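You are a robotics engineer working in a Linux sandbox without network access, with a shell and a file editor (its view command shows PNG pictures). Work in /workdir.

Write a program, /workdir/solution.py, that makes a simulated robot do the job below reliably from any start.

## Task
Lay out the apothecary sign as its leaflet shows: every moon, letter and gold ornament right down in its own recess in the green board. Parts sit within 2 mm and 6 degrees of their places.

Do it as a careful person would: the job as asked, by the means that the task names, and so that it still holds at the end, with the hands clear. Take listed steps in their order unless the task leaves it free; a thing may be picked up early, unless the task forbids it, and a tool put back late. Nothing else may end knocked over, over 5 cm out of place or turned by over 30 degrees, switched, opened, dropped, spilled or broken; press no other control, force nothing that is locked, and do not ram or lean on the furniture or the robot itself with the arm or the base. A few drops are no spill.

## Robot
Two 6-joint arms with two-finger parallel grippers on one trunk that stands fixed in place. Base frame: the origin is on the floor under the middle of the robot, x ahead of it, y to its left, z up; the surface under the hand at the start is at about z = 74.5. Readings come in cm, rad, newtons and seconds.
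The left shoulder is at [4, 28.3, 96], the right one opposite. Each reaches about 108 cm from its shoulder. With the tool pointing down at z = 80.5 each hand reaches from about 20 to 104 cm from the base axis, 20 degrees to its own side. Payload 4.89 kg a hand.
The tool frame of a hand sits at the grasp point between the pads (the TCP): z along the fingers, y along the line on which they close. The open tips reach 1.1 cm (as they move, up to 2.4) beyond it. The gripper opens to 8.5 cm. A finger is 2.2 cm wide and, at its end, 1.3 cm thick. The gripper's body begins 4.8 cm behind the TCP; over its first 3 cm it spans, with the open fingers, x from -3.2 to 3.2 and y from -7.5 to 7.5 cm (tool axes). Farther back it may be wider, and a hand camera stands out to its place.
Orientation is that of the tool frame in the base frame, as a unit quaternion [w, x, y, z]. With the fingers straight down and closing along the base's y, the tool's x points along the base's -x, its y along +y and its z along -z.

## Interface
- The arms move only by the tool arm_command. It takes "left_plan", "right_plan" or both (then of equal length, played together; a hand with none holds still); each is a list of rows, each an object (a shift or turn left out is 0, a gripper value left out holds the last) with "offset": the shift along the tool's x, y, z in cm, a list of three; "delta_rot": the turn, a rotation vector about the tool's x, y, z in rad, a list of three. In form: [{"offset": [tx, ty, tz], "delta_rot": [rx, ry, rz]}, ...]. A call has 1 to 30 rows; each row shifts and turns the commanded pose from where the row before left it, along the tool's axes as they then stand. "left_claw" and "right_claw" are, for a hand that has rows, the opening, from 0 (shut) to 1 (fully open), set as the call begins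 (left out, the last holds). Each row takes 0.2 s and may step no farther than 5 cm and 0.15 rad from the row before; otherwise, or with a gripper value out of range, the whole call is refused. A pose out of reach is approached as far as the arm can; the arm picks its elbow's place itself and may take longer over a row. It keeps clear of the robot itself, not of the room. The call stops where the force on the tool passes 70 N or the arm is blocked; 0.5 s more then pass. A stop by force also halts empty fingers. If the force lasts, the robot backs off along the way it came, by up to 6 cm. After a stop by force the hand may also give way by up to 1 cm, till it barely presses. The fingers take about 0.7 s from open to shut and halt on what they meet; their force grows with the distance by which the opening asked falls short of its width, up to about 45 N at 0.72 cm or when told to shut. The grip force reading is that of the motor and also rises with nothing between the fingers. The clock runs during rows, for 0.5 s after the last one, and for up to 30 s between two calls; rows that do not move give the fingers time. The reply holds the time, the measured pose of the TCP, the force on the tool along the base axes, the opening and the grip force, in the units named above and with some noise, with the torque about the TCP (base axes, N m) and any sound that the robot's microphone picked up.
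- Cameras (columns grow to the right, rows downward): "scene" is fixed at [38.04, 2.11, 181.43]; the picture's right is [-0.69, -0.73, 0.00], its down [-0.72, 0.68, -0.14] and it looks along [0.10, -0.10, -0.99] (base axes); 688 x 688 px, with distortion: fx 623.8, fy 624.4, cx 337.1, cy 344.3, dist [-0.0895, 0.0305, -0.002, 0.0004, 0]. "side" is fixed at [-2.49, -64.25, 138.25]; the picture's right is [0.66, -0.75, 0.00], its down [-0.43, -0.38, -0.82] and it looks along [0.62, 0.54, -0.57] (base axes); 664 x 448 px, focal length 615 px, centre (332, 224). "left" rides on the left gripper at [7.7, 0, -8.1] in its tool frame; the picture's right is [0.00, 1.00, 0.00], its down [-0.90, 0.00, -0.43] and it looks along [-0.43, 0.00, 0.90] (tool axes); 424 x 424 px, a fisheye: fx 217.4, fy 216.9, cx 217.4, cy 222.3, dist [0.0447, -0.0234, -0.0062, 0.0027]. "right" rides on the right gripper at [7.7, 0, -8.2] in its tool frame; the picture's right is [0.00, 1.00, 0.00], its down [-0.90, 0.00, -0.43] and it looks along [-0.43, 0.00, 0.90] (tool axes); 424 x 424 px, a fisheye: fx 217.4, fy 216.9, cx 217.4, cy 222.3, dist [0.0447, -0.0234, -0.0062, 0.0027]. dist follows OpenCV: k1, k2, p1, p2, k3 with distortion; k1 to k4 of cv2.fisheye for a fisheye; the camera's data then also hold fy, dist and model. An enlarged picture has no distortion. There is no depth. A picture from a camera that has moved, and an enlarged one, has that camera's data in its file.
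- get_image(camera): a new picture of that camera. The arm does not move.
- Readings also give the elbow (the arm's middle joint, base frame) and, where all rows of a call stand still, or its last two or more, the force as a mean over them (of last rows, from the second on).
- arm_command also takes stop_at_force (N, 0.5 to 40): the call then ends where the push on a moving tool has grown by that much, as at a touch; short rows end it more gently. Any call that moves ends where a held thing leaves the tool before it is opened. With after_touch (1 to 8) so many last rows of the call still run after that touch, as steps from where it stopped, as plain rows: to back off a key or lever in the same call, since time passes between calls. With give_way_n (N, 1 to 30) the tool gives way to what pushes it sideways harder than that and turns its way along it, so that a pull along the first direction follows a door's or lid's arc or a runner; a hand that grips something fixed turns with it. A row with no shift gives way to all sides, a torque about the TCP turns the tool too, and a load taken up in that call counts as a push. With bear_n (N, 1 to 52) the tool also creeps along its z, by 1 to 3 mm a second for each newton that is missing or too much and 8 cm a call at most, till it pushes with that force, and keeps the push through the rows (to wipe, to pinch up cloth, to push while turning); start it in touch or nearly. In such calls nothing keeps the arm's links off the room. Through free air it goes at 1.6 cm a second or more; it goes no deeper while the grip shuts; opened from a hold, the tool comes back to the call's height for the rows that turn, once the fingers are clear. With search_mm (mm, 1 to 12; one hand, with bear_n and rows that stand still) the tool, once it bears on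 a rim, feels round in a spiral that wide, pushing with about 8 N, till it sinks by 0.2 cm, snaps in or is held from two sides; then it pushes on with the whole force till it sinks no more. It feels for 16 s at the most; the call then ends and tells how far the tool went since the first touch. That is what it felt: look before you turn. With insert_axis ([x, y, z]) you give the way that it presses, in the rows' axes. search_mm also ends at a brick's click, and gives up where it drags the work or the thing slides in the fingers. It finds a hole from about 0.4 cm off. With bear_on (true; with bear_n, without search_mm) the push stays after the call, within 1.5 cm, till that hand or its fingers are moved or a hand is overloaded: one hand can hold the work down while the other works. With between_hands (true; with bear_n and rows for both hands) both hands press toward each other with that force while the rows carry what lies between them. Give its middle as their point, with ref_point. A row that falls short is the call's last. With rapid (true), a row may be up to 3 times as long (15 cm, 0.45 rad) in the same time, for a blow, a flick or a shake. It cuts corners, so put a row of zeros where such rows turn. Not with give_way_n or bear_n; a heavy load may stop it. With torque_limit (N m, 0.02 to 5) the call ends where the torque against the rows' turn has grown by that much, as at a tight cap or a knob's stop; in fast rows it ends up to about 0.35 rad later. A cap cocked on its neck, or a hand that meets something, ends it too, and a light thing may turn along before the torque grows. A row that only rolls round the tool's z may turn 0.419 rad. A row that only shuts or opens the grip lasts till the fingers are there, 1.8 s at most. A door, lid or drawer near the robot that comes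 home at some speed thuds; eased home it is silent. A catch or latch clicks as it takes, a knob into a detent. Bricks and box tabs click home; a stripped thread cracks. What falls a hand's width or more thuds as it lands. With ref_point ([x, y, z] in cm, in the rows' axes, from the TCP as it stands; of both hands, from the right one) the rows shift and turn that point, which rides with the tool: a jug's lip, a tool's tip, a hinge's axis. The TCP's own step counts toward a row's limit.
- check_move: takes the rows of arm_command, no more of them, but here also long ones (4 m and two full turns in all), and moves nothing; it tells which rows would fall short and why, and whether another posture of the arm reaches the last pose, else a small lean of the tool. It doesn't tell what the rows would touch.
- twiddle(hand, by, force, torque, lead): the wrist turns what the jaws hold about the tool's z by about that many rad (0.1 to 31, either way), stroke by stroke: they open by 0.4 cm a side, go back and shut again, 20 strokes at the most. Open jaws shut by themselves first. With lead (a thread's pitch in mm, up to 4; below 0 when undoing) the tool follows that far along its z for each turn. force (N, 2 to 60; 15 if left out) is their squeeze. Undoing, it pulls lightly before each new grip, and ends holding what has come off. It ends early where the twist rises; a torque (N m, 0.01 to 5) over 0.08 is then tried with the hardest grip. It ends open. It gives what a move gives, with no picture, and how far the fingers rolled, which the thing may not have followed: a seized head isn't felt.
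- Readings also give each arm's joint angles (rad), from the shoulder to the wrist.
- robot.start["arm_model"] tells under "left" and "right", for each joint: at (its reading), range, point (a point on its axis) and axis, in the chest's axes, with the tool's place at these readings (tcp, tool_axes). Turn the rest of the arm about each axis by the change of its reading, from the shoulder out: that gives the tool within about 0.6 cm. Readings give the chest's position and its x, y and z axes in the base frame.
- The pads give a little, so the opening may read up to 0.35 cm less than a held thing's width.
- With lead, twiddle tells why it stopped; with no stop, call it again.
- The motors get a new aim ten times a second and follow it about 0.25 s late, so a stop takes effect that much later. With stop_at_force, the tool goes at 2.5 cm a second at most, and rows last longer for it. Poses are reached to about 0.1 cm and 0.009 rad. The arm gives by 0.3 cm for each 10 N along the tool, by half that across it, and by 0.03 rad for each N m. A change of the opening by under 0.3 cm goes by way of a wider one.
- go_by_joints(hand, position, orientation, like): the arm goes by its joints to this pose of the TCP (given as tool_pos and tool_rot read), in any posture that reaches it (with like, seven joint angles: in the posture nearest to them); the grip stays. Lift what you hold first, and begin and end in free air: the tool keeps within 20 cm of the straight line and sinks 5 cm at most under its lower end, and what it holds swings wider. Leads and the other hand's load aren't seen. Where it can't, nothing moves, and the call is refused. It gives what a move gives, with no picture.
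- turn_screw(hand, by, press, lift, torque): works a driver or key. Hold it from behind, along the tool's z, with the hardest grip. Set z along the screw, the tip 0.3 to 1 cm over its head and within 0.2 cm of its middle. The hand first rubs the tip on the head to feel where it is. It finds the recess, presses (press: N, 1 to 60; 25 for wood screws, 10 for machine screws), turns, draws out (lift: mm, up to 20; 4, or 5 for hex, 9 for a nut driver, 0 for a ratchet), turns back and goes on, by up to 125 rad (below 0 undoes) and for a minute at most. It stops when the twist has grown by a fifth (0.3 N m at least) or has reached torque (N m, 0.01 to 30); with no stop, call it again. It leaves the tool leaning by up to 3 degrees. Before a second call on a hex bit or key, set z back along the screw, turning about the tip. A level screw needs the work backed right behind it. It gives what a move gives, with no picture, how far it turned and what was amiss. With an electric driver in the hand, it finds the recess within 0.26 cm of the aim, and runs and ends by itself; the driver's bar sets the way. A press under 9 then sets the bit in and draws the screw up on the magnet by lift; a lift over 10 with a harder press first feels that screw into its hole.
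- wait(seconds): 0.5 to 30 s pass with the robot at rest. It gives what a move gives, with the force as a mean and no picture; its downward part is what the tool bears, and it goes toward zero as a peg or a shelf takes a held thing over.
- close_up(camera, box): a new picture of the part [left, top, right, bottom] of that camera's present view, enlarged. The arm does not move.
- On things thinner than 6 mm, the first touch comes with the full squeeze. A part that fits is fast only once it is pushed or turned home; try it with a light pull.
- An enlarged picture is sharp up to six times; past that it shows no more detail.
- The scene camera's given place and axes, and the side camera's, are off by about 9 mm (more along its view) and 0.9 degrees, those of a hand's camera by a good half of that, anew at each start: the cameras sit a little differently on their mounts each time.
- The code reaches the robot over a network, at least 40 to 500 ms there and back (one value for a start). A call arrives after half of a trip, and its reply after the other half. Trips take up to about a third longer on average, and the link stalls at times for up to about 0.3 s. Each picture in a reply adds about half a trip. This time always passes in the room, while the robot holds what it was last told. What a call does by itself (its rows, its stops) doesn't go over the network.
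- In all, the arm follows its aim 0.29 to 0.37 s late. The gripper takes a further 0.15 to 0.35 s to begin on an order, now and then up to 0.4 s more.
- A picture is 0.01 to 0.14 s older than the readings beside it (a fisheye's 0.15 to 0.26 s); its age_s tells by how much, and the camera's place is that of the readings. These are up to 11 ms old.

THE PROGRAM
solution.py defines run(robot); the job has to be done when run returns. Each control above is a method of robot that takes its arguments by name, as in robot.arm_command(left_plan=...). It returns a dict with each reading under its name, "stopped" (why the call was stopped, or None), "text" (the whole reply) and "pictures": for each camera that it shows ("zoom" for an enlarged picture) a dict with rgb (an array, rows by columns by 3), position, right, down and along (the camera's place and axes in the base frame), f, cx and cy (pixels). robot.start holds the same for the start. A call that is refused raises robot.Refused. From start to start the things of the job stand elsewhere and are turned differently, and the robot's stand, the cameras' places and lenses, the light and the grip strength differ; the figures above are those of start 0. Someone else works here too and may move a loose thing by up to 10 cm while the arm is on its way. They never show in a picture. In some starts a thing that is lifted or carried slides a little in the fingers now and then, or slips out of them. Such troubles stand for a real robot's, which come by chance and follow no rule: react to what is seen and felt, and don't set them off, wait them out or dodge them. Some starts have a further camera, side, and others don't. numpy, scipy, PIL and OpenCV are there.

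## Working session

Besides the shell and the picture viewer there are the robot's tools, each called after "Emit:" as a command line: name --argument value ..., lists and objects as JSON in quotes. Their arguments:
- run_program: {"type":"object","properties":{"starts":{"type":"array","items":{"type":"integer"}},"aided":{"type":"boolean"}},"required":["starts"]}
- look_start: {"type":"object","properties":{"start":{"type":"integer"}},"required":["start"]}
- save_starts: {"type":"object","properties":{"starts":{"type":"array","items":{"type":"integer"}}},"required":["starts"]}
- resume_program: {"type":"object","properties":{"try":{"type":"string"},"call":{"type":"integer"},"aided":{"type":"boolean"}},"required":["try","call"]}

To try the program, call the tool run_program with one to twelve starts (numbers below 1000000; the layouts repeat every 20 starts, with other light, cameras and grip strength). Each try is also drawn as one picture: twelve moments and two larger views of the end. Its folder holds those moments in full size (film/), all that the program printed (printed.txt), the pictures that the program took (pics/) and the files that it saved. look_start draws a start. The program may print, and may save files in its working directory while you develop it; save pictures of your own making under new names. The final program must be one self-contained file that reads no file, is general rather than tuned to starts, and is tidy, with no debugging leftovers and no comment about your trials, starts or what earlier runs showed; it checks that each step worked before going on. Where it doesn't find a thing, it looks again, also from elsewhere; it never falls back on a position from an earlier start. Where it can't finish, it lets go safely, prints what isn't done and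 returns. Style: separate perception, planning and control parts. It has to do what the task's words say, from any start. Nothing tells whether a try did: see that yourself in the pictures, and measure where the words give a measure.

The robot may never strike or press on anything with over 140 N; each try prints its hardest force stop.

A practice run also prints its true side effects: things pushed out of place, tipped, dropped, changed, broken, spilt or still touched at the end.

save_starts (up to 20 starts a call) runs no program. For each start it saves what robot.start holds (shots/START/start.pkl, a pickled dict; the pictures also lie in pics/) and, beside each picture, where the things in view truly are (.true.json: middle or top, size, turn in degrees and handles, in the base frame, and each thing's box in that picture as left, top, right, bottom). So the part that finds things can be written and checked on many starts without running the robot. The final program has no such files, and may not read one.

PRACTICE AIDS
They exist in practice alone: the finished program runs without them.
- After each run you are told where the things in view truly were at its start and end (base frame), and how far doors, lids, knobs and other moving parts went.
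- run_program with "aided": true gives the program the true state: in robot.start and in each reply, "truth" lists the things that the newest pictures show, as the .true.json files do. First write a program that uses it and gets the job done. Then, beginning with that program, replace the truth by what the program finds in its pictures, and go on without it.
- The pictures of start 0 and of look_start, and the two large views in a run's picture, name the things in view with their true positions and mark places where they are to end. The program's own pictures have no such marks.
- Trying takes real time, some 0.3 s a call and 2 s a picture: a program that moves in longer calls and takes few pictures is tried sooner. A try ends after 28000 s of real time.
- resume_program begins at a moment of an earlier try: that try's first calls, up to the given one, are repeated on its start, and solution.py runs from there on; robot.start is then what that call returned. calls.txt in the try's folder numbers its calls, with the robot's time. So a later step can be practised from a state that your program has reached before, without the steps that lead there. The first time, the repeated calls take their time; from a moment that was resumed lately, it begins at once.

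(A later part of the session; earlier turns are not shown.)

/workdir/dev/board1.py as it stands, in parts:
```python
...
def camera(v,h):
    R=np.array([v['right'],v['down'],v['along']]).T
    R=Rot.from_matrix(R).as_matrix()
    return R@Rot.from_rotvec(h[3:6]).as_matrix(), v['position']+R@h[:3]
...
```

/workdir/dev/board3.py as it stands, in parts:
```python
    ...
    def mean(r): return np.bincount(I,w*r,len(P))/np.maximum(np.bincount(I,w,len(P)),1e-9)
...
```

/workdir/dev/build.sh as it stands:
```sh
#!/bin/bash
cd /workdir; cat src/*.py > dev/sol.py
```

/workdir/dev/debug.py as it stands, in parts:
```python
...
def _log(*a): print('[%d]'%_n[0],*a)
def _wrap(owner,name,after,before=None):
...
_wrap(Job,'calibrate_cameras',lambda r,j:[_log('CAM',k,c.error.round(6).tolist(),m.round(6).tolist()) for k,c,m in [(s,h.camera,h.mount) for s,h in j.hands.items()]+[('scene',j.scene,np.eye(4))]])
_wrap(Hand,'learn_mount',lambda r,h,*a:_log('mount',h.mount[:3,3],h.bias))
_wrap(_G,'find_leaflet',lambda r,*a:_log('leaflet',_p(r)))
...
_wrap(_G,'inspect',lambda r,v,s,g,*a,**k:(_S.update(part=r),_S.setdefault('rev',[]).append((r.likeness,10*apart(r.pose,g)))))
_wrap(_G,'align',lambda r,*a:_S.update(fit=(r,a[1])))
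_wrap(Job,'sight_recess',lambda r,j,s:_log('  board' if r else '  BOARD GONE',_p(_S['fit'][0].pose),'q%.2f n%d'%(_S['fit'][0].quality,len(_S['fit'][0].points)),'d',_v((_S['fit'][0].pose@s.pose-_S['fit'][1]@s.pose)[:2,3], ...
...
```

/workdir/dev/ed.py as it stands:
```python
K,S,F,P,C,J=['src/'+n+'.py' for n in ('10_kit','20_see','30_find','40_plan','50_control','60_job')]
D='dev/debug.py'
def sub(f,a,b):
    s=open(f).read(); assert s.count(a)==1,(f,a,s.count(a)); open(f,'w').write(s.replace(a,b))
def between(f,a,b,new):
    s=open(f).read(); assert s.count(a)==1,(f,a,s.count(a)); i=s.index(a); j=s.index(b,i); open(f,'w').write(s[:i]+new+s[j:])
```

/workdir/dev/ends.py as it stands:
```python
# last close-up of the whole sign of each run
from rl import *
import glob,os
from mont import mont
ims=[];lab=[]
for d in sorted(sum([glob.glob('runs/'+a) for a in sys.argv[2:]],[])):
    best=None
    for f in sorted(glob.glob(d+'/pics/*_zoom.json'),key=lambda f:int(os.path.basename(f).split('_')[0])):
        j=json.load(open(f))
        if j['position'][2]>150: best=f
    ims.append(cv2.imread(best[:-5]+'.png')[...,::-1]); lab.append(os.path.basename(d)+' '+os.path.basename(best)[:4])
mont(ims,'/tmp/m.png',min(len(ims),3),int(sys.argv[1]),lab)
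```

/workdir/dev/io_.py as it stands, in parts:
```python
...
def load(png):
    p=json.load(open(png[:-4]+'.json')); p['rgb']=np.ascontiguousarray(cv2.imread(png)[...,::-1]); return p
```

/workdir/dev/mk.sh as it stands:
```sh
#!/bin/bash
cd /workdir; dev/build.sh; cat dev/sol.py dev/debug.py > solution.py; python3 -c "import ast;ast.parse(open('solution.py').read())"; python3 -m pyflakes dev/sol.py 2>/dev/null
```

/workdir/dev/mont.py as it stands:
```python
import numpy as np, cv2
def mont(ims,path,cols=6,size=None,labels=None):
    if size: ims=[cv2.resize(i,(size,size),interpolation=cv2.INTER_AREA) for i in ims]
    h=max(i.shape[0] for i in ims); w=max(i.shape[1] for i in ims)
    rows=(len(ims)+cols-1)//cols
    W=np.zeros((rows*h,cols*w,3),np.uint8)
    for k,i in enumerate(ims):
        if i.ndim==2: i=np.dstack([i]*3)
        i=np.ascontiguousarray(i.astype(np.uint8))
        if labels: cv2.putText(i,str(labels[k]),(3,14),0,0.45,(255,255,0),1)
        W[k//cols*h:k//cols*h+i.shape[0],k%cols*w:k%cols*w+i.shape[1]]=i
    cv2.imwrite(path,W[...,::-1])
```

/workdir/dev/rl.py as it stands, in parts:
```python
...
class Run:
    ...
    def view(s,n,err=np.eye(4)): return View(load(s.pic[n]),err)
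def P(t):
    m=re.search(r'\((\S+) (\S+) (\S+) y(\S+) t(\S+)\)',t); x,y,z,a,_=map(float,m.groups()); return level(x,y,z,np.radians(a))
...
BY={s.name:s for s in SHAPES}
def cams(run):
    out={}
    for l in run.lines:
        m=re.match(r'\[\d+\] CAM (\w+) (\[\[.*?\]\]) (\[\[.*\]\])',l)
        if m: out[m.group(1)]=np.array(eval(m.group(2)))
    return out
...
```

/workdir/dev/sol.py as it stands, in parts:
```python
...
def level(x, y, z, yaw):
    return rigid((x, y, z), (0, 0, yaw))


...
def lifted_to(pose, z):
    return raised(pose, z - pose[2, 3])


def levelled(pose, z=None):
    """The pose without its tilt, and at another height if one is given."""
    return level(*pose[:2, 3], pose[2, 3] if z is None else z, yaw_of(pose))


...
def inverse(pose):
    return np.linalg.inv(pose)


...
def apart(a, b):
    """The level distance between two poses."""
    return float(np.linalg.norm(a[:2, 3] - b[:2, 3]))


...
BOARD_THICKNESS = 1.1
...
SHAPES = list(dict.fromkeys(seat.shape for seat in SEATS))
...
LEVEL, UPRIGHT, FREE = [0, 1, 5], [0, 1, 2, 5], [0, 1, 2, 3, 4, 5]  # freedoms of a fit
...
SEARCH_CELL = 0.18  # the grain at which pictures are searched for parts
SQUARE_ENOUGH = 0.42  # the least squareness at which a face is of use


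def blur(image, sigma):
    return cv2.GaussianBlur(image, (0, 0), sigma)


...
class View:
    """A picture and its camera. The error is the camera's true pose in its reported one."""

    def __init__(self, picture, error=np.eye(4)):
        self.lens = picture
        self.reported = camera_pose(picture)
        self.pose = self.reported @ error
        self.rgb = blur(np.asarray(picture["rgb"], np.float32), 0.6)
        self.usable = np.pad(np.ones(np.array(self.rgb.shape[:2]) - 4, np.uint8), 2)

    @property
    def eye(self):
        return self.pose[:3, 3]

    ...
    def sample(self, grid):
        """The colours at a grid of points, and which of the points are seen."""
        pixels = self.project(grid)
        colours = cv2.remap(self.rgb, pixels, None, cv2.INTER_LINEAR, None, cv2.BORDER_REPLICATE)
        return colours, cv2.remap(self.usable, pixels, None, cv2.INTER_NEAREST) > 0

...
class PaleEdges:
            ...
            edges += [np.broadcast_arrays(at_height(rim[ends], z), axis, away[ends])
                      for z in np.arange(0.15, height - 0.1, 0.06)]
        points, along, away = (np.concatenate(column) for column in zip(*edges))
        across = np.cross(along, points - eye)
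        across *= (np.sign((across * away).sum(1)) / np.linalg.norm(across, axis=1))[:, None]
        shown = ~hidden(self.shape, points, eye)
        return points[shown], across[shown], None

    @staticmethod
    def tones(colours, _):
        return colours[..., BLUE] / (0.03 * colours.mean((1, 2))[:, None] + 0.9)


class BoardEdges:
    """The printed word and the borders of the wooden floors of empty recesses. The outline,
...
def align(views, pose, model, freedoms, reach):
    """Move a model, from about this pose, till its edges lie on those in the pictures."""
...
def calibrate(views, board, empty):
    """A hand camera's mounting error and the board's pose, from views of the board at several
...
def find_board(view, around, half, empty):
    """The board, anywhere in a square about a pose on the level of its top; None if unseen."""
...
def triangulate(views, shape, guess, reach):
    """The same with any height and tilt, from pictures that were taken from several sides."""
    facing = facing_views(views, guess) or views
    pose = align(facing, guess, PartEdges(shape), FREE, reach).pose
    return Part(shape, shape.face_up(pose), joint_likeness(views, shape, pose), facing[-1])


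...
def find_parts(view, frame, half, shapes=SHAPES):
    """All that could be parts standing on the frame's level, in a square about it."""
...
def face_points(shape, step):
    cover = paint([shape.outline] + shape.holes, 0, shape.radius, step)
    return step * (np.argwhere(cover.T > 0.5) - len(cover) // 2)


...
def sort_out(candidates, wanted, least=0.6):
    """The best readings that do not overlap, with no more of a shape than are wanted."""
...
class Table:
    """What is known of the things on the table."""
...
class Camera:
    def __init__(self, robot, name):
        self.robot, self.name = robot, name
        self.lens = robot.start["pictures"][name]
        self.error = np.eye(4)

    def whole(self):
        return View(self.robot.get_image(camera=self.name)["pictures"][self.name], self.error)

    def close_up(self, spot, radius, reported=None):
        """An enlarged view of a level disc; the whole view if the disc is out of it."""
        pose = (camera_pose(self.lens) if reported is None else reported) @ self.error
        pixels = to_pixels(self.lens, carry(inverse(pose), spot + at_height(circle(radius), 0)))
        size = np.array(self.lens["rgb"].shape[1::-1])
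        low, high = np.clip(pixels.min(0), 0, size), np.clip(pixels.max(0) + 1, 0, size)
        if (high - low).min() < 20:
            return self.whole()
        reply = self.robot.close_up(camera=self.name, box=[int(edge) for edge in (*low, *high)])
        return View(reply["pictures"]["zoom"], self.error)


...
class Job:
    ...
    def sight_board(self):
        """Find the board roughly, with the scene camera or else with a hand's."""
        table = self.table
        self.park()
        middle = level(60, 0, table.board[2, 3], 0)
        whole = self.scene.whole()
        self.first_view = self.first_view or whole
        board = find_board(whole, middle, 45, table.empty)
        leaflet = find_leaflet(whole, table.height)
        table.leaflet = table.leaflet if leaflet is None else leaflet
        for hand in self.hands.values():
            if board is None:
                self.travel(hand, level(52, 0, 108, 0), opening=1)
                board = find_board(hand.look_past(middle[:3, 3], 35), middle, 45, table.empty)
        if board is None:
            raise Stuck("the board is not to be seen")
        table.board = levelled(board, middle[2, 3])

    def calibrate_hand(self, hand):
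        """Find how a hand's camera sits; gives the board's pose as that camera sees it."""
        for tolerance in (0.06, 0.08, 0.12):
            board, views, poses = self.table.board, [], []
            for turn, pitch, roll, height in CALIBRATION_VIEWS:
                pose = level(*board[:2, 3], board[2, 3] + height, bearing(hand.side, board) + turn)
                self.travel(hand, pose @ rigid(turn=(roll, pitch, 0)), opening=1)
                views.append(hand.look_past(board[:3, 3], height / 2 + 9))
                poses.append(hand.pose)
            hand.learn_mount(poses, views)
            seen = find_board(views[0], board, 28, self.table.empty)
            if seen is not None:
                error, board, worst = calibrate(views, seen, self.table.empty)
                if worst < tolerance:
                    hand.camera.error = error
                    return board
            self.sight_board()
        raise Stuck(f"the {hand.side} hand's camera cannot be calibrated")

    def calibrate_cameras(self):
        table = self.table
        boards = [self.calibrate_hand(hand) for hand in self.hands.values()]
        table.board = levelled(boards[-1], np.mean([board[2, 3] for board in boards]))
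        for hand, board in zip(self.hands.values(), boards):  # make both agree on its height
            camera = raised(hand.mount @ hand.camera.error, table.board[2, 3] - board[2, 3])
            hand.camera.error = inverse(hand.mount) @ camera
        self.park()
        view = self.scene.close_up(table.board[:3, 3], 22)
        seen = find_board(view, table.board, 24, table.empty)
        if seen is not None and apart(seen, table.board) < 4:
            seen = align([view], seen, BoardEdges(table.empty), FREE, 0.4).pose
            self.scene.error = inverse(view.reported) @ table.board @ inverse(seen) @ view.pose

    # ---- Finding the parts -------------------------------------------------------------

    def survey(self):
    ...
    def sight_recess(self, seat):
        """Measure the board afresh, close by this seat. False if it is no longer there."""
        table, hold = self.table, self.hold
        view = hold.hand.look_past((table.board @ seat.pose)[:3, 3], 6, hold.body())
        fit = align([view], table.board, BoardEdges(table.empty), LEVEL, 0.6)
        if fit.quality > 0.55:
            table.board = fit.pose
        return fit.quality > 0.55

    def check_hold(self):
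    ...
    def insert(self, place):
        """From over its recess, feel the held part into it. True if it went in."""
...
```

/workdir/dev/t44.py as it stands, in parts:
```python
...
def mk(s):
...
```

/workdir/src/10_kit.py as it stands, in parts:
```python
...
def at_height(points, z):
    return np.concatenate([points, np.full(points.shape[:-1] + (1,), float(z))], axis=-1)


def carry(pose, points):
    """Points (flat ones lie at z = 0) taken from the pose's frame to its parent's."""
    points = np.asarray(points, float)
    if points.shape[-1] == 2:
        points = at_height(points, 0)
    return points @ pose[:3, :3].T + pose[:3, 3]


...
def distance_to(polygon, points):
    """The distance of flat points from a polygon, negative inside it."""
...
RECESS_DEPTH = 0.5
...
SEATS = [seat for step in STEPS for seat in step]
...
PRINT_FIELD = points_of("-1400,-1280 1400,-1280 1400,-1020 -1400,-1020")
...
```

```bash
cd /workdir; export OMP_NUM_THREADS=1 OPENBLAS_NUM_THREADS=1; grep -n "PRINT" src/10_kit.py | head; sed -n 150,215p src/10_kit.py; cat > dev/t51.py <<'EOF'
from rl import *
import pickle
floors=np.concatenate([face_points(s.shape,0.3)[distance_to(s.shape.outline,face_points(s.shape,0.3))<-0.5]+[s.x,s.y] for s in SEATS])
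lo,hi=PRINT_FIELD.min(0),PRINT_FIELD.max(0)
pr=np.stack(np.meshgrid(np.arange(lo[0],hi[0],0.1),np.arange(lo[1],hi[1],0.1)),-1).reshape(-1,2)
def top(c,p):
    g=c.mean(-1); return np.median(c[g>=np.percentile(g,p)],0)
rows=[]
for d in sorted(glob.glob('runs/02[4-9]_*')+glob.glob('runs/03[234]_*')):
    r=Run(d[5:]); C=cams(r); ks=sorted(r.pic)
    cal=[(int(re.match(r'\[(\d+)\]',l).group(1)),P(l)) for l in r.lines if ' calib ' in l]
    if len(cal)!=2 or not C: continue
    B={'left':[],'right':[]}
    for l in r.lines:
        m=re.match(r'\[(\d+)\]   measure (left|right) (.*?) \(',l)
        if m and not BY[m.group(3)].gold:
            n=int(m.group(1)); sh=BY[m.group(3)]; pose=P(l)
            if n not in r.pic: continue
            v=r.view(n,C[m.group(2)]); c,_=v.sample(carry(pose,at_height(face_points(sh,0.2),sh.height))[None]); B[m.group(2)].append(np.median(c[0],0))
    for side,(n,board) in zip(('left','right'),cal):
        if len(B[side])<3: continue
        vs=[r.view(k,C[side]) for k in [k for k in ks if k<=n][-6:]]
        def col(pts):
            out=[]
            for v in vs:
                c,s=v.sample(carry(board,pts)[None]); out.append(c[s])
            return np.concatenate(out)
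        rows.append((d[5:],side,np.median(B[side],0),top(col(at_height(floors,-RECESS_DEPTH)),60),top(col(at_height(pr,0)),85)))
pickle.dump(rows,open('/tmp/col.pkl','wb'))
ch=lambda c:np.array([np.log(c.mean(-1)),(c[...,0]-c[...,1])/(c[...,0]+c[...,1]),(c[...,1]-c[...,2])/(c[...,1]+c[...,2])]).T
F,W,Pn=[np.array([r[i] for r in rows]) for i in(2,3,4)]
np.set_printoptions(precision=3)
print(len(rows),'face',np.median(F,0),'wood',np.median(W,0),'print',np.median(Pn,0))
for name,X in(('none',F),('wood',F*np.median(W,0)/W),('print',F*np.median(Pn,0)/Pn)):
    c=ch(X); print(name,'sd',c.std(0),'min',c.min(0),'max',c.max(0))
EOF
timeout 560 python3 dev/t51.py
```

```text
285:PRINT_FIELD = points_of("-1400,-1280 1400,-1280 1400,-1020 -1400,-1020")
286:PRINT = points_of("""
303:LEAFLET_PRINT = """
    return outline - (outline.min(0) + outline.max(0)) / 2


@dataclass(eq=False)
class Shape:
    name: str
    outline: np.ndarray
    holes: list = field(default_factory=list)
    period: float = 2 * np.pi  # the least turn after which it looks the same; 0 if round
    gold: bool = False
    axis: tuple = (1, 0, 0)  # about which it can be turned over and look the same, if any
    foot: float = 0  # the height from which its walls can be seen

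    @cached_property
    def sunk(self):
        """The same as it shows in its recess."""
        return replace(self, foot=0.7 * RECESS_DEPTH)

    @property
    def height(self):
        """The height of the upright walls."""
        return 1.2 if self.gold else 1.3

    @property
    def top(self):
        """The height with any relief."""
        return 1.43 if self.gold else 1.3

    @cached_property
    def body(self):
        """Points that span it: its outline on the underside, then on top."""
        return np.concatenate([at_height(self.outline, z) for z in (0, self.top)])

    @cached_property
    def centre(self):
        """Its centre of mass."""
        moments = cv2.moments(np.float32(self.outline))
        return np.array([moments["m10"] / moments["m00"], moments["m01"] / moments["m00"],
                         self.height / 2])

    @cached_property
    def tipping(self):
        """The tilt under which it falls flat, whichever way it rolls as it falls."""
        return np.arctan2(-distance_to(hull_of(self.outline), self.centre[:2]), self.height / 2)

    @cached_property
    def radius(self):
        return float(np.linalg.norm(self.outline, axis=1).max())

    @property
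    def perimeter(self):
        return sum(cv2.arcLength(np.float32(loop), True) for loop in [self.outline] + self.holes)

    @property
    def mirror(self):
        """The reflection that exchanges its two faces."""
        return rigid((0, 0, self.height)) @ np.diag([1, 1, -1, 1])

    def face_up(self, pose):
        """A pose of it, told with the higher face as the top if either will do."""
        if pose[2, 2] > 0 or self.axis is None:
            return pose
        return pose @ rigid((0, 0, self.height), np.pi * np.array(self.axis))


FULL = Shape("full moon", moon_outline(1), period=0)
62 face [210.285 204.841 194.114] wood [180.685 148.035  99.787] print [225.134 219.261 199.029]
none sd [0.141 0.014 0.016] min [ 4.576 -0.016  0.006] max [5.508 0.046 0.077]
wood sd [0.076 0.004 0.008] min [ 5.126 -0.002  0.013] max [5.442 0.028 0.056]
print sd [0.069 0.005 0.007] min [5.153 0.009 0.023] max [5.526 0.035 0.071]
```

```bash
cd /workdir; python3 - <<'EOF'
import sys; sys.path.insert(0,'dev')
from ed import *
sub(S,'''    """A picture and its camera. The error is the camera's true pose in its reported one."""

    def __init__(self, picture, error=np.eye(4)):
''','''    """A picture and its camera. The error is the camera's true pose in its reported one; the
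    gains undo its exposure and colour cast."""

    def __init__(self, picture, error=np.eye(4), gains=1):
''')
sub(S,'''self.rgb = blur(np.asarray(picture["rgb"], np.float32), 0.6)''','''self.rgb = blur(np.asarray(picture["rgb"], np.float32) * np.float32(gains), 0.6)''')
sub(S,'''    @staticmethod
    def tones(colours, colour):
        return (colours * colour[:, None]).sum(-1)
''','''    def tones(self, colours, colour):
        """Relative to the light, so that the edge of a shadow on a floor counts for little."""
        light = colours.mean(-1)
        mean = light.mean(1, keepdims=True)
        light = np.where((colour == self.WOOD).all(1, keepdims=True), (light + mean) / 2, mean)
        return (colours * colour[:, None]).sum(-1) / (0.006 * light + 0.1)
''')
sub(S,'''SQUARE_ENOUGH = 0.42  # the least squareness at which a face is of use
''','''SQUARE_ENOUGH = 0.42  # the least squareness at which a face is of use
FLOOR_COLOUR = np.array([181, 148, 100])  # of the wood in a recess, well lit and well exposed
''')
s=open(S).read()
s+='''

def colour_gains(views, board):
    """The gains that a camera needs, from its plain views of the board with empty recesses."""
    floors = np.concatenate([0.5 * seat.shape.outline + [seat.x, seat.y] for seat in SEATS
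                             if distance_to(seat.shape.outline, np.zeros(2)) < -1])
    samples = [view.sample(carry(board, at_height(floors, -RECESS_DEPTH))[None]) for view in views]
    colours = np.concatenate([colours[seen & (colours.max(-1) < 245)] for colours, seen in samples])
    lit = colours[np.argsort(colours.mean(1))[int(0.6 * len(colours)):]]
    return FLOOR_COLOUR / np.median(lit, 0) if len(lit) > 10 else 1
'''
open(S,'w').write(s)
sub(C,'''        self.error = np.eye(4)

    def whole(self):
        return View(self.robot.get_image(camera=self.name)["pictures"][self.name], self.error)
''','''        self.error, self.gains = np.eye(4), 1

    def whole(self):
        reply = self.robot.get_image(camera=self.name)
        return View(reply["pictures"][self.name], self.error, self.gains)
''')
sub(C,'''View(reply["pictures"]["zoom"], self.error)''','''View(reply["pictures"]["zoom"], self.error, self.gains)''')
sub(J,'''        self.first_view = self.first_view or whole
''','')
sub(J,'''                    hand.camera.error = error
''','''                    hand.camera.error, hand.camera.gains = error, colour_gains(views, board)
''')
sub(J,'''            self.scene.error = inverse(view.reported) @ table.board @ inverse(seen) @ view.pose
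''','''            self.scene.error = inverse(view.reported) @ table.board @ inverse(seen) @ view.pose
            self.scene.gains = colour_gains([view], seen)
        self.first_view = self.scene.whole()
''')
sub(J,'''"""Find how a hand's camera sits; gives the board's pose as that camera sees it."""''','''"""Find how a hand's camera sits and tints; gives the board's pose as it sees that."""''')
sub(D,'''_wrap(Hand,'learn_mount\'''','''_wrap(_G,'colour_gains',lambda r,*a:_log('gains',r))
_wrap(Hand,'learn_mount\'''')
EOF
dev/build.sh; python3 - <<'EOF'
import sys; sys.path.insert(0,'dev')
from sol import *
for s in SEATS:
    print(s.shape.name,len(s.shape.outline),round(float(distance_to(s.shape.outline,np.zeros(2))),2),round(float(distance_to(s.shape.outline,0.5*s.shape.outline).max()),2))
EOF
```

```text
half moon 39 -1.1 -0.55
gibbous moon 57 -1.65 -0.82
full moon 63 -2.19 -1.1
thin crescent 40 -0.19 0.02
crescent 46 -0.39 -0.07
thick crescent 50 -0.69 -0.26
letter S 26 -0.32 0.22
letter A 10 -0.86 -0.04
letter E 12 -0.33 0.17
letter I 12 -0.33 0.09
letter R 17 -0.54 0.25
letter E 12 -0.33 0.17
letter F 10 -0.33 0.29
letter A 10 -0.86 -0.04
gold crest 17 -2.1 -1.05
left gold scroll 19 -1.15 -0.57
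right gold scroll 20 -1.15 -0.58
```

```bash
cd /workdir; export OMP_NUM_THREADS=1 OPENBLAS_NUM_THREADS=1; cat > dev/t52.py <<'EOF'
# camera stress: t52.py run [perturbations]
from rl import *
import pickle
from itertools import product
PERT={'plain':(1,1,1),'dark':(.45,.45,.45),'bright':(1.55,1.55,1.55),'warm':(1.18,1,.82),'cool':(.82,1,1.18),'green':(.87,1.1,.87),'pink':(1.1,.87,1.1)}
r=Run(sys.argv[1]); C=cams(r); ks=sorted(r.pic); SG=pickle.load(open('dev/sights.pkl','rb'))
import t44
rng=np.random.default_rng(0)
for name in sys.argv[2:]:
    use=not name.endswith('-'); k=np.array(PERT[name.rstrip('-')])
    def pic(n):
        p=dict(load(r.pic[n])); p['rgb']=np.clip(np.round(np.asarray(p['rgb'],float)*k),0,255).astype(np.uint8); return p
    cal=[(int(re.match(r'\[(\d+)\]',l).group(1)),P(l)) for l in r.lines if ' calib ' in l]; G={}; out=[]
    for side,(n,board) in zip(('left','right'),cal):
        vs=[View(pic(j)) for j in [j for j in ks if j<=n][-6:]]
        seen=find_board(vs[0],board,28,SEATS); e,b,w=calibrate(vs,seen,SEATS); G[side]=colour_gains(vs,b) if use else 1
        out.append('%s w%.3f de %.2f dz %.2f g%s'%(side[0],w,10*np.linalg.norm((e-C[side])[:3,3]),10*(b-board)[2,3],np.round(G[side],2)))
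    n=int(re.match(r'\[(\d+)\]',[l for l in r.lines if 'CAM scene' in l][0]).group(1))
    v=View(pic(n),C['scene']); seen=find_board(v,board,24,SEATS); G['scene']=colour_gains([v],seen) if use else 1
    n=int(re.match(r'\[(\d+)\]',[l for l in r.lines if 'SURVEY' in l][0]).group(1)); found=[]; H=board[2,3]-BOARD_THICKNESS
    for j,(x,y) in zip([j for j in ks if j<=n][-8:],product((45,79),(-45,-15,15,45))):
        found+=find_parts(View(pic(j),C['scene'],G['scene']),level(x,y,H,0),17)
    T=Table(board); parts=sort_out(filter(T.lies_flat,found),[s.shape for s in SEATS])
    out.append('scene g%s n%d lmin %.2f'%(np.round(G['scene'],2),len(parts),min(p.likeness for p in parts)))
    sc=[];me=[]
    for l in r.lines:
        m=re.match(r'\[(\d+)\] PLAN (.*?) \(.*?\) (left|right) ',l)
        if m and abs(P(l)[2,3]-H)<0.1 and int(m.group(1)) in r.pic:
            sh,side,pose=BY[m.group(2)],m.group(3),P(l); v=View(pic(int(m.group(1))),C[side],G[side])
            if apart(v.pose,pose)>20: continue
            f=[p for p in sort_out(find_parts(v,level(*pose[:3,3],0),5),SHAPES*2) if apart(p.pose,pose)<1.5]
            sc.append((f[0].likeness,10*apart(f[0].pose,pose),sh.name) if f and f[0].shape is sh else (0,0,sh.name))
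        m=re.match(r'\[(\d+)\]   measure (left|right) (.*?) \(',l)
        if m and abs(P(l)[2,3]-H-0.55)<0.15:
            n=int(m.group(1)); side=m.group(2); sh=BY[m.group(3)]; pose=P(l)
            t=triangulate([View(pic(j),C[side],G[side]) for j in(n-2,n)],sh.sunk,levelled(pose,board[2,3]-RECESS_DEPTH),0.5)
            me.append((t.likeness,10*np.linalg.norm((t.pose-pose)[:3,3]),sh.name))
    si=[]
    for s in SG:
        if s['run']==sys.argv[1]:
            v,empty,seat=t44.mk(s); side='left' if np.allclose(s['err'],C['left']) else 'right'; u=v.usable; v=View(pic(s['n']),C[side],G[side]); v.usable=u
            f=align([v],lifted_to(s['ref'],s['fit'][2,3]),BoardEdges(empty),LEVEL,0.6); si.append((f.quality,10*apart(f.pose@seat.pose,s['fit']@seat.pose),seat.shape.name))
    print(sys.argv[1],name,*out,sep=' | ')
    for nm,x in(('scan',sc),('measure',me),('sight',si)):
        a=min(x); b=max(x,key=lambda t:t[1]); print('     %s n%d min %.2f %s, under .65: %d, maxd %.2f %s'%(nm,len(x),a[0],a[2],sum(t[0]<.65 for t in x),b[1],b[2]),end=';')
    print(flush=True)
EOF
time (timeout 570 python3 dev/t52.py 034_start203 plain dark dark- bright bright- warm cool >/tmp/a.txt 2>&1 & timeout 570 python3 dev/t52.py 034_start226 plain plain- warm warm- cool cool- green pink > /tmp/b.txt 2>&1; wait); cat /tmp/a.txt /tmp/b.txt
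```

```text
034_start203 | plain | l w0.042 de 0.49 dz 0.47 g[0.92 0.88 0.84] | r w0.036 de 0.38 dz 0.32 g[0.85 0.81 0.77] | scene g[0.81 0.81 0.79] n17 lmin 0.83
     scan n17 min 0.73 right gold scroll, under .65: 0, maxd 0.08 letter I;     measure n19 min 0.82 right gold scroll, under .65: 0, maxd 2.04 right gold scroll;     sight n17 min 0.78 letter R, under .65: 0, maxd 0.17 letter S;
034_start203 | dark | l w0.040 de 0.39 dz 0.38 g[2.05 1.96 1.86] | r w0.035 de 0.33 dz 0.28 g[1.88 1.76 1.71] | scene g[1.8  1.81 1.75] n17 lmin 0.83
     scan n17 min 0.73 right gold scroll, under .65: 0, maxd 0.08 letter I;     measure n19 min 0.85 left gold scroll, under .65: 0, maxd 0.80 right gold scroll;     sight n17 min 0.78 letter R, under .65: 0, maxd 0.17 letter S;
034_start203 | dark- | l w0.040 de 0.39 dz 0.38 g1 | r w0.035 de 0.33 dz 0.28 g1 | scene g1 n17 lmin 0.81
     scan n17 min 0.70 right gold scroll, under .65: 0, maxd 0.08 letter I;     measure n19 min 0.76 thin crescent, under .65: 0, maxd 0.69 right gold scroll;     sight n17 min 0.73 letter R, under .65: 0, maxd 0.16 letter S;
034_start203 | bright | l w0.045 de 0.81 dz 0.81 g[0.75 0.73 0.73] | r w0.062 de 0.75 dz 0.55 g[2.12 1.72 1.36] | scene g1 n17 lmin 0.61
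     scan n17 min 0.00 letter A, under .65: 5, maxd 0.36 letter A;     measure n19 min 0.27 letter A, under .65: 7, maxd 4.20 letter A;     sight n17 min 0.77 thick crescent, under .65: 0, maxd 0.20 gold crest;
034_start203 | bright- | l w0.045 de 0.81 dz 0.81 g1 | r w0.062 de 0.75 dz 0.55 g1 | scene g1 n17 lmin 0.61
     scan n17 min 0.62 letter I, under .65: 1, maxd 0.36 letter A;     measure n19 min 0.53 letter A, under .65: 1, maxd 4.28 letter A;     sight n17 min 0.75 letter E, under .65: 0, maxd 0.28 gold crest;
034_start203 | warm | l w0.025 de 0.38 dz -0.03 g[0.79 0.91 1.04] | r w0.015 de 0.24 dz -0.13 g[0.79 0.89 1.07] | scene g[0.75 0.9  1.09] n17 lmin 0.83
     scan n17 min 0.73 right gold scroll, under .65: 0, maxd 0.09 letter I;     measure n19 min 0.82 right gold scroll, under .65: 0, maxd 2.13 right gold scroll;     sight n17 min 0.78 letter R, under .65: 0, maxd 0.18 gold crest;
034_start203 | cool | l w0.072 de 1.08 dz 1.33 g[1.12 0.88 0.71] | r w0.069 de 0.74 dz 1.19 g[1.03 0.79 0.65] | scene g[0.99 0.81 0.66] n17 lmin 0.83
     scan n17 min 0.72 right gold scroll, under .65: 0, maxd 0.09 letter I;     measure n19 min 0.82 right gold scroll, under .65: 0, maxd 2.01 right gold scroll;     sight n17 min 0.78 letter R, under .65: 0, maxd 0.17 letter S;
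034_start226 | plain | l w0.042 de 0.49 dz 0.54 g[0.88 0.93 0.96] | r w0.044 de 0.27 dz 0.61 g[2.11 2.2  2.35] | scene g[0.89 0.94 1.05] n17 lmin 0.87
     scan n44 min 0.83 right gold scroll, under .65: 0, maxd 0.24 thin crescent;     measure n15 min 0.79 left gold scroll, under .65: 0, maxd 0.38 right gold scroll;     sight n21 min 0.73 letter R, under .65: 0, maxd 0.70 left gold scroll;
034_start226 | plain- | l w0.042 de 0.49 dz 0.54 g1 | r w0.044 de 0.27 dz 0.61 g1 | scene g1 n17 lmin 0.82
     scan n44 min 0.83 thin crescent, under .65: 0, maxd 0.23 thin crescent;     measure n15 min 0.80 left gold scroll, under .65: 0, maxd 0.17 right gold scroll;     sight n21 min 0.75 letter A, under .65: 0, maxd 0.49 left gold scroll;
034_start226 | warm | l w0.038 de 0.43 dz 0.05 g[0.77 0.97 1.27] | r w0.025 de 0.32 dz 0.04 g[1.79 2.2  2.88] | scene g[0.84 1.04 1.39] n17 lmin 0.87
     scan n44 min 0.83 right gold scroll, under .65: 0, maxd 0.26 thin crescent;     measure n15 min 0.79 left gold scroll, under .65: 0, maxd 0.33 right gold scroll;     sight n21 min 0.72 letter R, under .65: 0, maxd 0.74 left gold scroll;
034_start226 | warm- | l w0.038 de 0.43 dz 0.05 g1 | r w0.025 de 0.32 dz 0.04 g1 | scene g1 n8 lmin 0.62
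     scan n44 min 0.00 crescent, under .65: 40, maxd 0.27 thin crescent;     measure n15 min 0.44 thin crescent, under .65: 13, maxd 0.24 right gold scroll;     sight n21 min 0.77 letter A, under .65: 0, maxd 0.25 left gold scroll;
034_start226 | cool | l w0.059 de 0.70 dz 1.31 g[1.07 0.94 0.82] | r w0.073 de 0.65 dz 1.52 g[2.57 2.2  1.98] | scene g[1.09 0.94 0.89] n17 lmin 0.87
     scan n44 min 0.83 right gold scroll, under .65: 0, maxd 0.26 thin crescent;     measure n15 min 0.79 left gold scroll, under .65: 0, maxd 0.24 right gold scroll;     sight n21 min 0.72 letter R, under .65: 0, maxd 0.72 left gold scroll;
034_start226 | cool- | l w0.059 de 0.70 dz 1.31 g1 | r w0.073 de 0.65 dz 1.52 g1 | scene g1 n17 lmin 0.82
     scan n44 min 0.78 left gold scroll, under .65: 0, maxd 0.27 thin crescent;     measure n15 min 0.78 left gold scroll, under .65: 0, maxd 0.34 right gold scroll;     sight n21 min 0.61 letter A, under .65: 5, maxd 1.38 left gold scroll;
034_start226 | green | l w0.063 de 0.77 dz 1.43 g[1.01 0.85 1.11] | r w0.076 de 0.72 dz 1.67 g[2.42 2.   2.71] | scene g[1.02 0.86 1.21] n17 lmin 0.87
     scan n44 min 0.83 right gold scroll, under .65: 0, maxd 0.25 thin crescent;     measure n15 min 0.79 left gold scroll, under .65: 0, maxd 0.29 right gold scroll;     sight n21 min 0.73 letter R, under .65: 0, maxd 0.70 left gold scroll;
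034_start226 | pink | l w0.039 de 0.42 dz -0.03 g[0.8  1.08 0.89] | r w0.026 de 0.35 dz -0.06 g[1.91 2.53 2.14] | scene g[0.87 1.16 1.  ] n17 lmin 0.86
     scan n44 min 0.83 right gold scroll, under .65: 0, maxd 0.26 thin crescent;     measure n15 min 0.79 left gold scroll, under .65: 0, maxd 0.25 right gold scroll;     sight n21 min 0.72 letter R, under .65: 0, maxd 0.70 left gold scroll;
real	4m42.286s
user	7m41.321s
sys	0m1.615s
```

```bash
cd /workdir; export OMP_NUM_THREADS=1 OPENBLAS_NUM_THREADS=1; python3 - <<'EOF'
import sys; sys.path.insert(0,'dev')
from ed import *
s=open(S).read()
a=s.index('    def tones(self, colours, colour):\n        """Relative'); b=s.index('@dataclass\nclass Fit')
s=s[:a]+'''    @staticmethod
    def tones(colours, colour):
        return (colours * colour[:, None]).sum(-1) / (0.006 * colours.mean((1, 2))[:, None] + 0.1)


'''+s[b:]
s=s[:s.index('def colour_gains')]+'''def colour_gains(view, board):
    """The gains that a camera needs, from a plain view of the board with its recesses empty."""
    floors = np.concatenate([0.5 * seat.shape.outline + [seat.x, seat.y] for seat in SEATS
                             if distance_to(seat.shape.outline, np.zeros(2)) < -1])
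    colours, seen = view.sample(carry(board, at_height(floors, -RECESS_DEPTH))[None])
    light = colours.mean(-1) * seen
    colour = np.median(colours[light >= np.percentile(light, 70)], 0)
    return FLOOR_COLOUR / colour if seen.mean() > 0.3 and colour.max() < 245 else 1
'''
open(S,'w').write(s)
sub(J,'''                error, board, worst = calibrate(views, seen, self.table.empty)
                if worst < tolerance:
                    hand.camera.error, hand.camera.gains = error, colour_gains(views, board)
''','''                gains = colour_gains(views[0], seen)
                for view in views:
                    view.rgb *= gains
                error, board, worst = calibrate(views, seen, self.table.empty)
                if worst < tolerance:
                    hand.camera.error, hand.camera.gains = error, gains
''')
sub(J,'colour_gains([view], seen)','colour_gains(view, seen)')
sub(J,'''        fit = align([view], table.board, BoardEdges(table.empty), LEVEL, 0.6)
        if fit.quality > 0.55:
            table.board = fit.pose
        return fit.quality > 0.55
''','''        fit = max((align([view], table.board, BoardEdges(table.empty), LEVEL, reach)
                   for reach in (0.25, 0.6)), key=lambda fit: fit.quality)
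        as_expected = apart(fit.pose @ seat.pose, table.board @ seat.pose) < 0.2
        if fit.quality < (0.5 if as_expected else 0.68):
            return False
        table.board = fit.pose
        return True
''')
sub(D,"""_wrap(_G,'align',lambda r,*a:_S.update(fit=(r,a[1])))""","""_wrap(_G,'align',lambda r,*a:_S.update(fit=(r,a[1]) if not(a[4]==0.6 and _S.get('pa') is a[0][0] and _S['fit'][0].quality>=r.quality) else _S['fit'],pa=a[0][0] if a[4]==0.25 else None))""")
sub('dev/t52.py',"e,b,w=calibrate(vs,seen,SEATS); G[side]=colour_gains(vs,b) if use else 1","G[side]=colour_gains(vs[0],seen) if use else 1\n        for v in vs: v.rgb*=G[side]\n        e,b,w=calibrate(vs,seen,SEATS)")
sub('dev/t52.py',"colour_gains([v],seen)","colour_gains(v,seen)")
sub('dev/t52.py',"f=align([v],lifted_to(s['ref'],s['fit'][2,3]),BoardEdges(empty),LEVEL,0.6)","f=max((align([v],lifted_to(s['ref'],s['fit'][2,3]),BoardEdges(empty),LEVEL,x) for x in(.25,.6)),key=lambda f:f.quality)")
EOF
dev/build.sh; cat > dev/t53.py <<'EOF'
# calibration with gains against the logged one
from rl import *
for d in sorted(glob.glob('runs/03[234]_*'))[int(sys.argv[1])::2]:
    r=Run(d[5:]); C=cams(r); ks=sorted(r.pic); out=[]
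    cal=[(int(re.match(r'\[(\d+)\]',l).group(1)),P(l),float(l.split()[-1])) for l in r.lines if ' calib ' in l]
    for side,(n,board,w0) in zip(('left','right'),cal):
        vs=[r.view(j) for j in [j for j in ks if j<=n][-6:]]
        seen=find_board(vs[0],board,28,SEATS); g=colour_gains(vs[0],seen)
        for v in vs: v.rgb*=g
        e,b,w=calibrate(vs,seen,SEATS)
        out.append('%s w%.3f (%.3f) z %.2f (%.2f) g%s'%(side[0],w,w0,b[2,3],board[2,3],np.round(g,2)))
    n=int(re.match(r'\[(\d+)\]',[l for l in r.lines if 'CAM scene' in l][0]).group(1))
    v=r.view(n,C['scene']); seen=find_board(v,board,24,SEATS)
    print(d[9:],*out,np.round(colour_gains(v,seen),2),sep=' | ',flush=True)
EOF
time (timeout 570 python3 dev/t53.py 0 >/tmp/a.txt 2>&1 & timeout 570 python3 dev/t53.py 1 > /tmp/b.txt 2>&1; wait); cat /tmp/a.txt /tmp/b.txt
```

```text
start20 | l w0.031 (0.019) z 75.68 (75.66) g[0.96 1.03 1.04] | r w0.015 (0.016) z 75.57 (75.55) g[1.05 1.08 1.12] | 1
start42 | l w0.029 (0.023) z 75.69 (75.70) g[1.02 1.01 0.96] | r w0.035 (0.032) z 75.58 (75.58) g[1.06 1.06 1.03] | [1.   0.94 0.86]
start45 | l w0.024 (0.024) z 75.67 (75.68) g[1.16 1.14 1.18] | r w0.017 (0.021) z 75.58 (75.59) g[0.89 0.87 0.86] | [0.85 0.83 0.85]
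start49 | l w0.026 (0.031) z 75.68 (75.69) g[1.16 1.15 1.13] | r w0.022 (0.022) z 75.57 (75.58) g[1.19 1.18 1.2 ] | [1.03 0.99 0.96]
start100 | l w0.020 (0.020) z 75.67 (75.69) g[0.95 0.9  0.81] | r w0.023 (0.018) z 75.62 (75.63) g[1.03 1.02 0.93] | [0.86 0.78 0.68]
start106 | l w0.018 (0.021) z 75.62 (75.64) g[1.17 1.1  1.13] | r w0.016 (0.015) z 75.58 (75.56) g[1.2  1.23 1.35] | [1.18 1.15 1.22]
start110 | l w0.019 (0.023) z 75.64 (75.66) g[1.12 1.11 1.04] | r w0.056 (0.066) z 75.60 (75.57) g[1.24 1.3  1.31] | [1.05 1.02 0.94]
start112 | l w0.038 (0.035) z 75.63 (75.63) g[1.1  1.11 1.05] | r w0.020 (0.020) z 75.54 (75.54) g[1.15 1.13 1.1 ] | [1.06 1.04 0.93]
start115 | l w0.030 (0.027) z 75.66 (75.66) g[1.09 1.06 1.06] | r w0.018 (0.018) z 75.59 (75.57) g[1.09 1.11 1.13] | [0.95 1.01 1.04]
start117 | l w0.022 (0.025) z 75.69 (75.69) g[1.25 1.26 1.25] | r w0.020 (0.020) z 75.60 (75.59) g[1.3  1.32 1.26] | [1.15 1.13 1.08]
start201 | l w0.023 (0.021) z 75.70 (75.70) g[0.94 0.95 1.01] | r w0.029 (0.031) z 75.55 (75.55) g[0.8  0.79 0.78] | [0.75 0.77 0.74]
start203 | l w0.020 (0.020) z 75.60 (75.61) g[1.03 1.   0.94] | r w0.015 (0.017) z 75.58 (75.60) g[0.96 0.91 0.88] | [0.8  0.81 0.78]
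start207 | l w0.028 (0.030) z 75.71 (75.70) g[1.15 1.19 1.23] | r w0.027 (0.026) z 75.57 (75.58) g[0.99 0.96 0.96] | [1.   1.   0.98]
start214 | l w0.015 (0.017) z 75.65 (75.65) g[1.33 1.35 1.36] | r w0.023 (0.019) z 75.60 (75.60) g[1.08 1.09 1.1 ] | [0.99 0.99 0.97]
start226 | l w0.040 (0.041) z 75.70 (75.67) g[0.98 1.06 1.17] | r w0.033 (0.025) z 75.64 (75.59) g[2.28 2.42 2.78] | [0.88 0.92 1.  ]
start235 | l w0.020 (0.020) z 75.70 (75.66) g[1.04 1.1  1.16] | r w0.027 (0.025) z 75.60 (75.59) g[1.16 1.19 1.28] | [1.08 1.1  1.18]
start41 | l w0.022 (0.021) z 75.68 (75.69) g[0.96 0.91 0.82] | r w0.023 (0.022) z 75.55 (75.57) g[0.94 0.92 0.83] | 1
start43 | l w0.018 (0.015) z 75.68 (75.69) g[1.35 1.33 1.29] | r w0.021 (0.019) z 75.59 (75.58) g[1.2  1.21 1.11] | [1.04 0.98 0.88]
start47 | l w0.022 (0.023) z 75.75 (75.70) g[1.02 1.12 1.27] | r w0.020 (0.021) z 75.57 (75.57) g[0.88 0.88 0.91] | [0.97 0.97 0.95]
start54 | l w0.028 (0.029) z 75.70 (75.69) g[1.11 1.17 1.21] | r w0.030 (0.034) z 75.58 (75.56) g[0.96 0.97 1.01] | [0.89 0.93 0.91]
start104 | l w0.056 (0.058) z 75.63 (75.64) g[1.05 1.05 1.08] | r w0.023 (0.019) z 75.55 (75.53) g[1.07 1.11 1.17] | [0.98 0.98 1.01]
start108 | l w0.035 (0.030) z 75.69 (75.71) g[1.12 1.08 1.06] | r w0.031 (0.031) z 75.61 (75.60) g[1.05 1.03 1.02] | [1.01 0.98 0.95]
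start111 | l w0.031 (0.031) z 75.63 (75.65) g[1.09 1.06 1.03] | r w0.032 (0.028) z 75.63 (75.60) g[1.03 1.06 1.09] | [1.04 1.01 0.98]
start113 | l w0.028 (0.022) z 75.67 (75.69) g[1.14 1.08 1.03] | r w0.021 (0.018) z 75.58 (75.57) g[1.03 1.02 1.01] | [0.91 0.91 0.92]
start116 | l w0.018 (0.018) z 75.67 (75.69) g[1.13 1.08 1.09] | r w0.028 (0.024) z 75.58 (75.56) g[1.17 1.21 1.22] | [0.91 0.91 0.9 ]
start118 | l w0.026 (0.027) z 75.62 (75.64) g[1.19 1.13 1.09] | r w0.022 (0.023) z 75.54 (75.56) g[1.11 1.06 1.02] | [0.95 0.94 0.89]
start202 | l w0.050 (0.053) z 75.66 (75.64) g[1.28 1.34 1.39] | r w0.025 (0.022) z 75.61 (75.60) g[1.14 1.17 1.15] | [1.04 1.01 0.98]
start205 | l w0.043 (0.051) z 75.66 (75.66) g[1.02 1.03 1.02] | r w0.020 (0.017) z 75.65 (75.65) g[1.09 1.07 1.03] | [0.97 0.97 0.94]
start209 | l w0.030 (0.034) z 75.67 (75.69) g[0.95 0.93 0.9 ] | r w0.021 (0.024) z 75.59 (75.58) g[0.88 0.9  0.88] | [0.88 0.84 0.78]
start219 | l w0.026 (0.030) z 75.68 (75.68) g[0.96 0.96 0.9 ] | r w0.016 (0.015) z 75.60 (75.62) g[0.94 0.92 0.83] | [0.82 0.86 0.84]
start228 | l w0.016 (0.019) z 75.66 (75.65) g[1.21 1.25 1.18] | r w0.018 (0.021) z 75.57 (75.58) g[1.16 1.13 1.07] | [1.18 1.13 1.05]
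start236 | l w0.023 (0.025) z 75.69 (75.69) g[1.02 1.01 1.  ] | r w0.015 (0.014) z 75.61 (75.58) g[1.14 1.16 1.22] | [0.84 0.81 0.8 ]
real	1m12.167s
user	2m20.692s
sys	0m1.056s
```

```bash
cd /workdir; export OMP_NUM_THREADS=1 OPENBLAS_NUM_THREADS=1; sed -i 's/FLOOR_COLOUR = np.array(\[181, 148, 100\])/FLOOR_COLOUR = np.array([172, 141, 95])/' src/20_see.py; dev/build.sh; time (timeout 570 python3 dev/t52.py 032_start49 plain dark bright warm cool >/tmp/a.txt 2>&1 & timeout 570 python3 dev/t52.py 034_start226 plain warm cool green bright > /tmp/b.txt 2>&1; wait); cat /tmp/a.txt /tmp/b.txt; dev/mk.sh; awk 'length>100' dev/sol.py
```

```text
032_start49 | plain | l w0.026 de 0.50 dz -0.04 g[1.1  1.1  1.08] | r w0.022 de 0.63 dz -0.05 g[1.13 1.13 1.14] | scene g[0.98 0.95 0.91] n17 lmin 0.87
     scan n17 min 0.84 right gold scroll, under .65: 0, maxd 0.07 left gold scroll;     measure n15 min 0.78 right gold scroll, under .65: 0, maxd 0.19 thin crescent;     sight n17 min 0.80 letter R, under .65: 0, maxd 0.24 left gold scroll;
032_start49 | dark | l w0.026 de 0.52 dz -0.02 g[2.44 2.45 2.38] | r w0.023 de 0.66 dz -0.07 g[2.51 2.5  2.54] | scene g[2.18 2.1  2.03] n17 lmin 0.87
     scan n17 min 0.84 right gold scroll, under .65: 0, maxd 0.07 letter R;     measure n15 min 0.75 right gold scroll, under .65: 0, maxd 0.28 right gold scroll;     sight n17 min 0.79 letter R, under .65: 0, maxd 0.17 left gold scroll;
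032_start49 | bright | l w0.023 de 0.50 dz -0.05 g[0.71 0.71 0.69] | r w0.022 de 0.63 dz -0.06 g[0.73 0.73 0.73] | scene g1 n17 lmin 0.86
     scan n17 min 0.83 right gold scroll, under .65: 0, maxd 0.11 thin crescent;     measure n15 min 0.77 right gold scroll, under .65: 0, maxd 0.18 letter R;     sight n17 min 0.80 letter R, under .65: 0, maxd 0.25 left gold scroll;
032_start49 | warm | l w0.026 de 0.50 dz -0.05 g[0.93 1.1  1.31] | r w0.022 de 0.63 dz -0.04 g[0.96 1.13 1.39] | scene g[0.83 0.95 1.11] n17 lmin 0.87
     scan n17 min 0.84 right gold scroll, under .65: 0, maxd 0.07 left gold scroll;     measure n15 min 0.77 right gold scroll, under .65: 0, maxd 0.18 thin crescent;     sight n17 min 0.79 letter R, under .65: 0, maxd 0.24 left gold scroll;
032_start49 | cool | l w0.026 de 0.51 dz -0.02 g[1.34 1.1  0.91] | r w0.022 de 0.64 dz -0.06 g[1.38 1.12 0.97] | scene g[1.19 0.95 0.77] n17 lmin 0.87
     scan n17 min 0.83 right gold scroll, under .65: 0, maxd 0.07 letter R;     measure n15 min 0.77 right gold scroll, under .65: 0, maxd 0.17 thin crescent;     sight n17 min 0.80 letter R, under .65: 0, maxd 0.22 left gold scroll;
034_start226 | plain | l w0.041 de 0.42 dz 0.31 g[0.93 1.01 1.11] | r w0.034 de 0.24 dz 0.48 g[2.17 2.31 2.64] | scene g[0.83 0.87 0.95] n17 lmin 0.87
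     scan n44 min 0.83 right gold scroll, under .65: 0, maxd 0.24 thin crescent;     measure n15 min 0.79 left gold scroll, under .65: 0, maxd 0.37 right gold scroll;     sight n21 min 0.78 letter R, under .65: 0, maxd 0.51 left gold scroll;
034_start226 | warm | l w0.040 de 0.41 dz 0.29 g[0.79 1.01 1.35] | r w0.036 de 0.22 dz 0.52 g[1.84 2.32 3.2 ] | scene g[0.71 0.87 1.16] n17 lmin 0.87
     scan n44 min 0.82 right gold scroll, under .65: 0, maxd 0.26 thin crescent;     measure n15 min 0.79 left gold scroll, under .65: 0, maxd 0.36 right gold scroll;     sight n21 min 0.78 letter R, under .65: 0, maxd 0.51 left gold scroll;
034_start226 | cool | l w0.041 de 0.42 dz 0.32 g[1.13 1.01 0.94] | r w0.044 de 0.22 dz 0.67 g[2.61 2.32 2.25] | scene g[1.01 0.87 0.8 ] n17 lmin 0.87
     scan n44 min 0.82 right gold scroll, under .65: 0, maxd 0.26 thin crescent;     measure n15 min 0.79 left gold scroll, under .65: 0, maxd 0.25 right gold scroll;     sight n21 min 0.77 letter A, under .65: 0, maxd 0.50 left gold scroll;
034_start226 | green | l w0.040 de 0.42 dz 0.31 g[1.07 0.92 1.27] | r w0.045 de 0.22 dz 0.69 g[2.46 2.12 3.07] | scene g[0.96 0.79 1.08] n17 lmin 0.86
     scan n44 min 0.82 right gold scroll, under .65: 0, maxd 0.25 thin crescent;     measure n15 min 0.79 left gold scroll, under .65: 0, maxd 0.31 right gold scroll;     sight n21 min 0.77 letter A, under .65: 0, maxd 0.50 left gold scroll;
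034_start226 | bright | l w0.031 de 0.24 dz -0.48 g1 | r w0.032 de 0.25 dz 0.44 g[1.4  1.48 1.71] | scene g1 n17 lmin 0.76
     scan n44 min 0.65 letter A, under .65: 0, maxd 0.39 letter A;     measure n15 min 0.81 right gold scroll, under .65: 0, maxd 0.71 right gold scroll;     sight n21 min 0.79 letter A, under .65: 0, maxd 0.16 thin crescent;
real	3m0.172s
user	5m1.294s
sys	0m1.423s
```

```bash
cd /workdir; cp -r src backup/src_v8; python3 dev/ends.py 340 '034_*'
```

```text
(no output)
```

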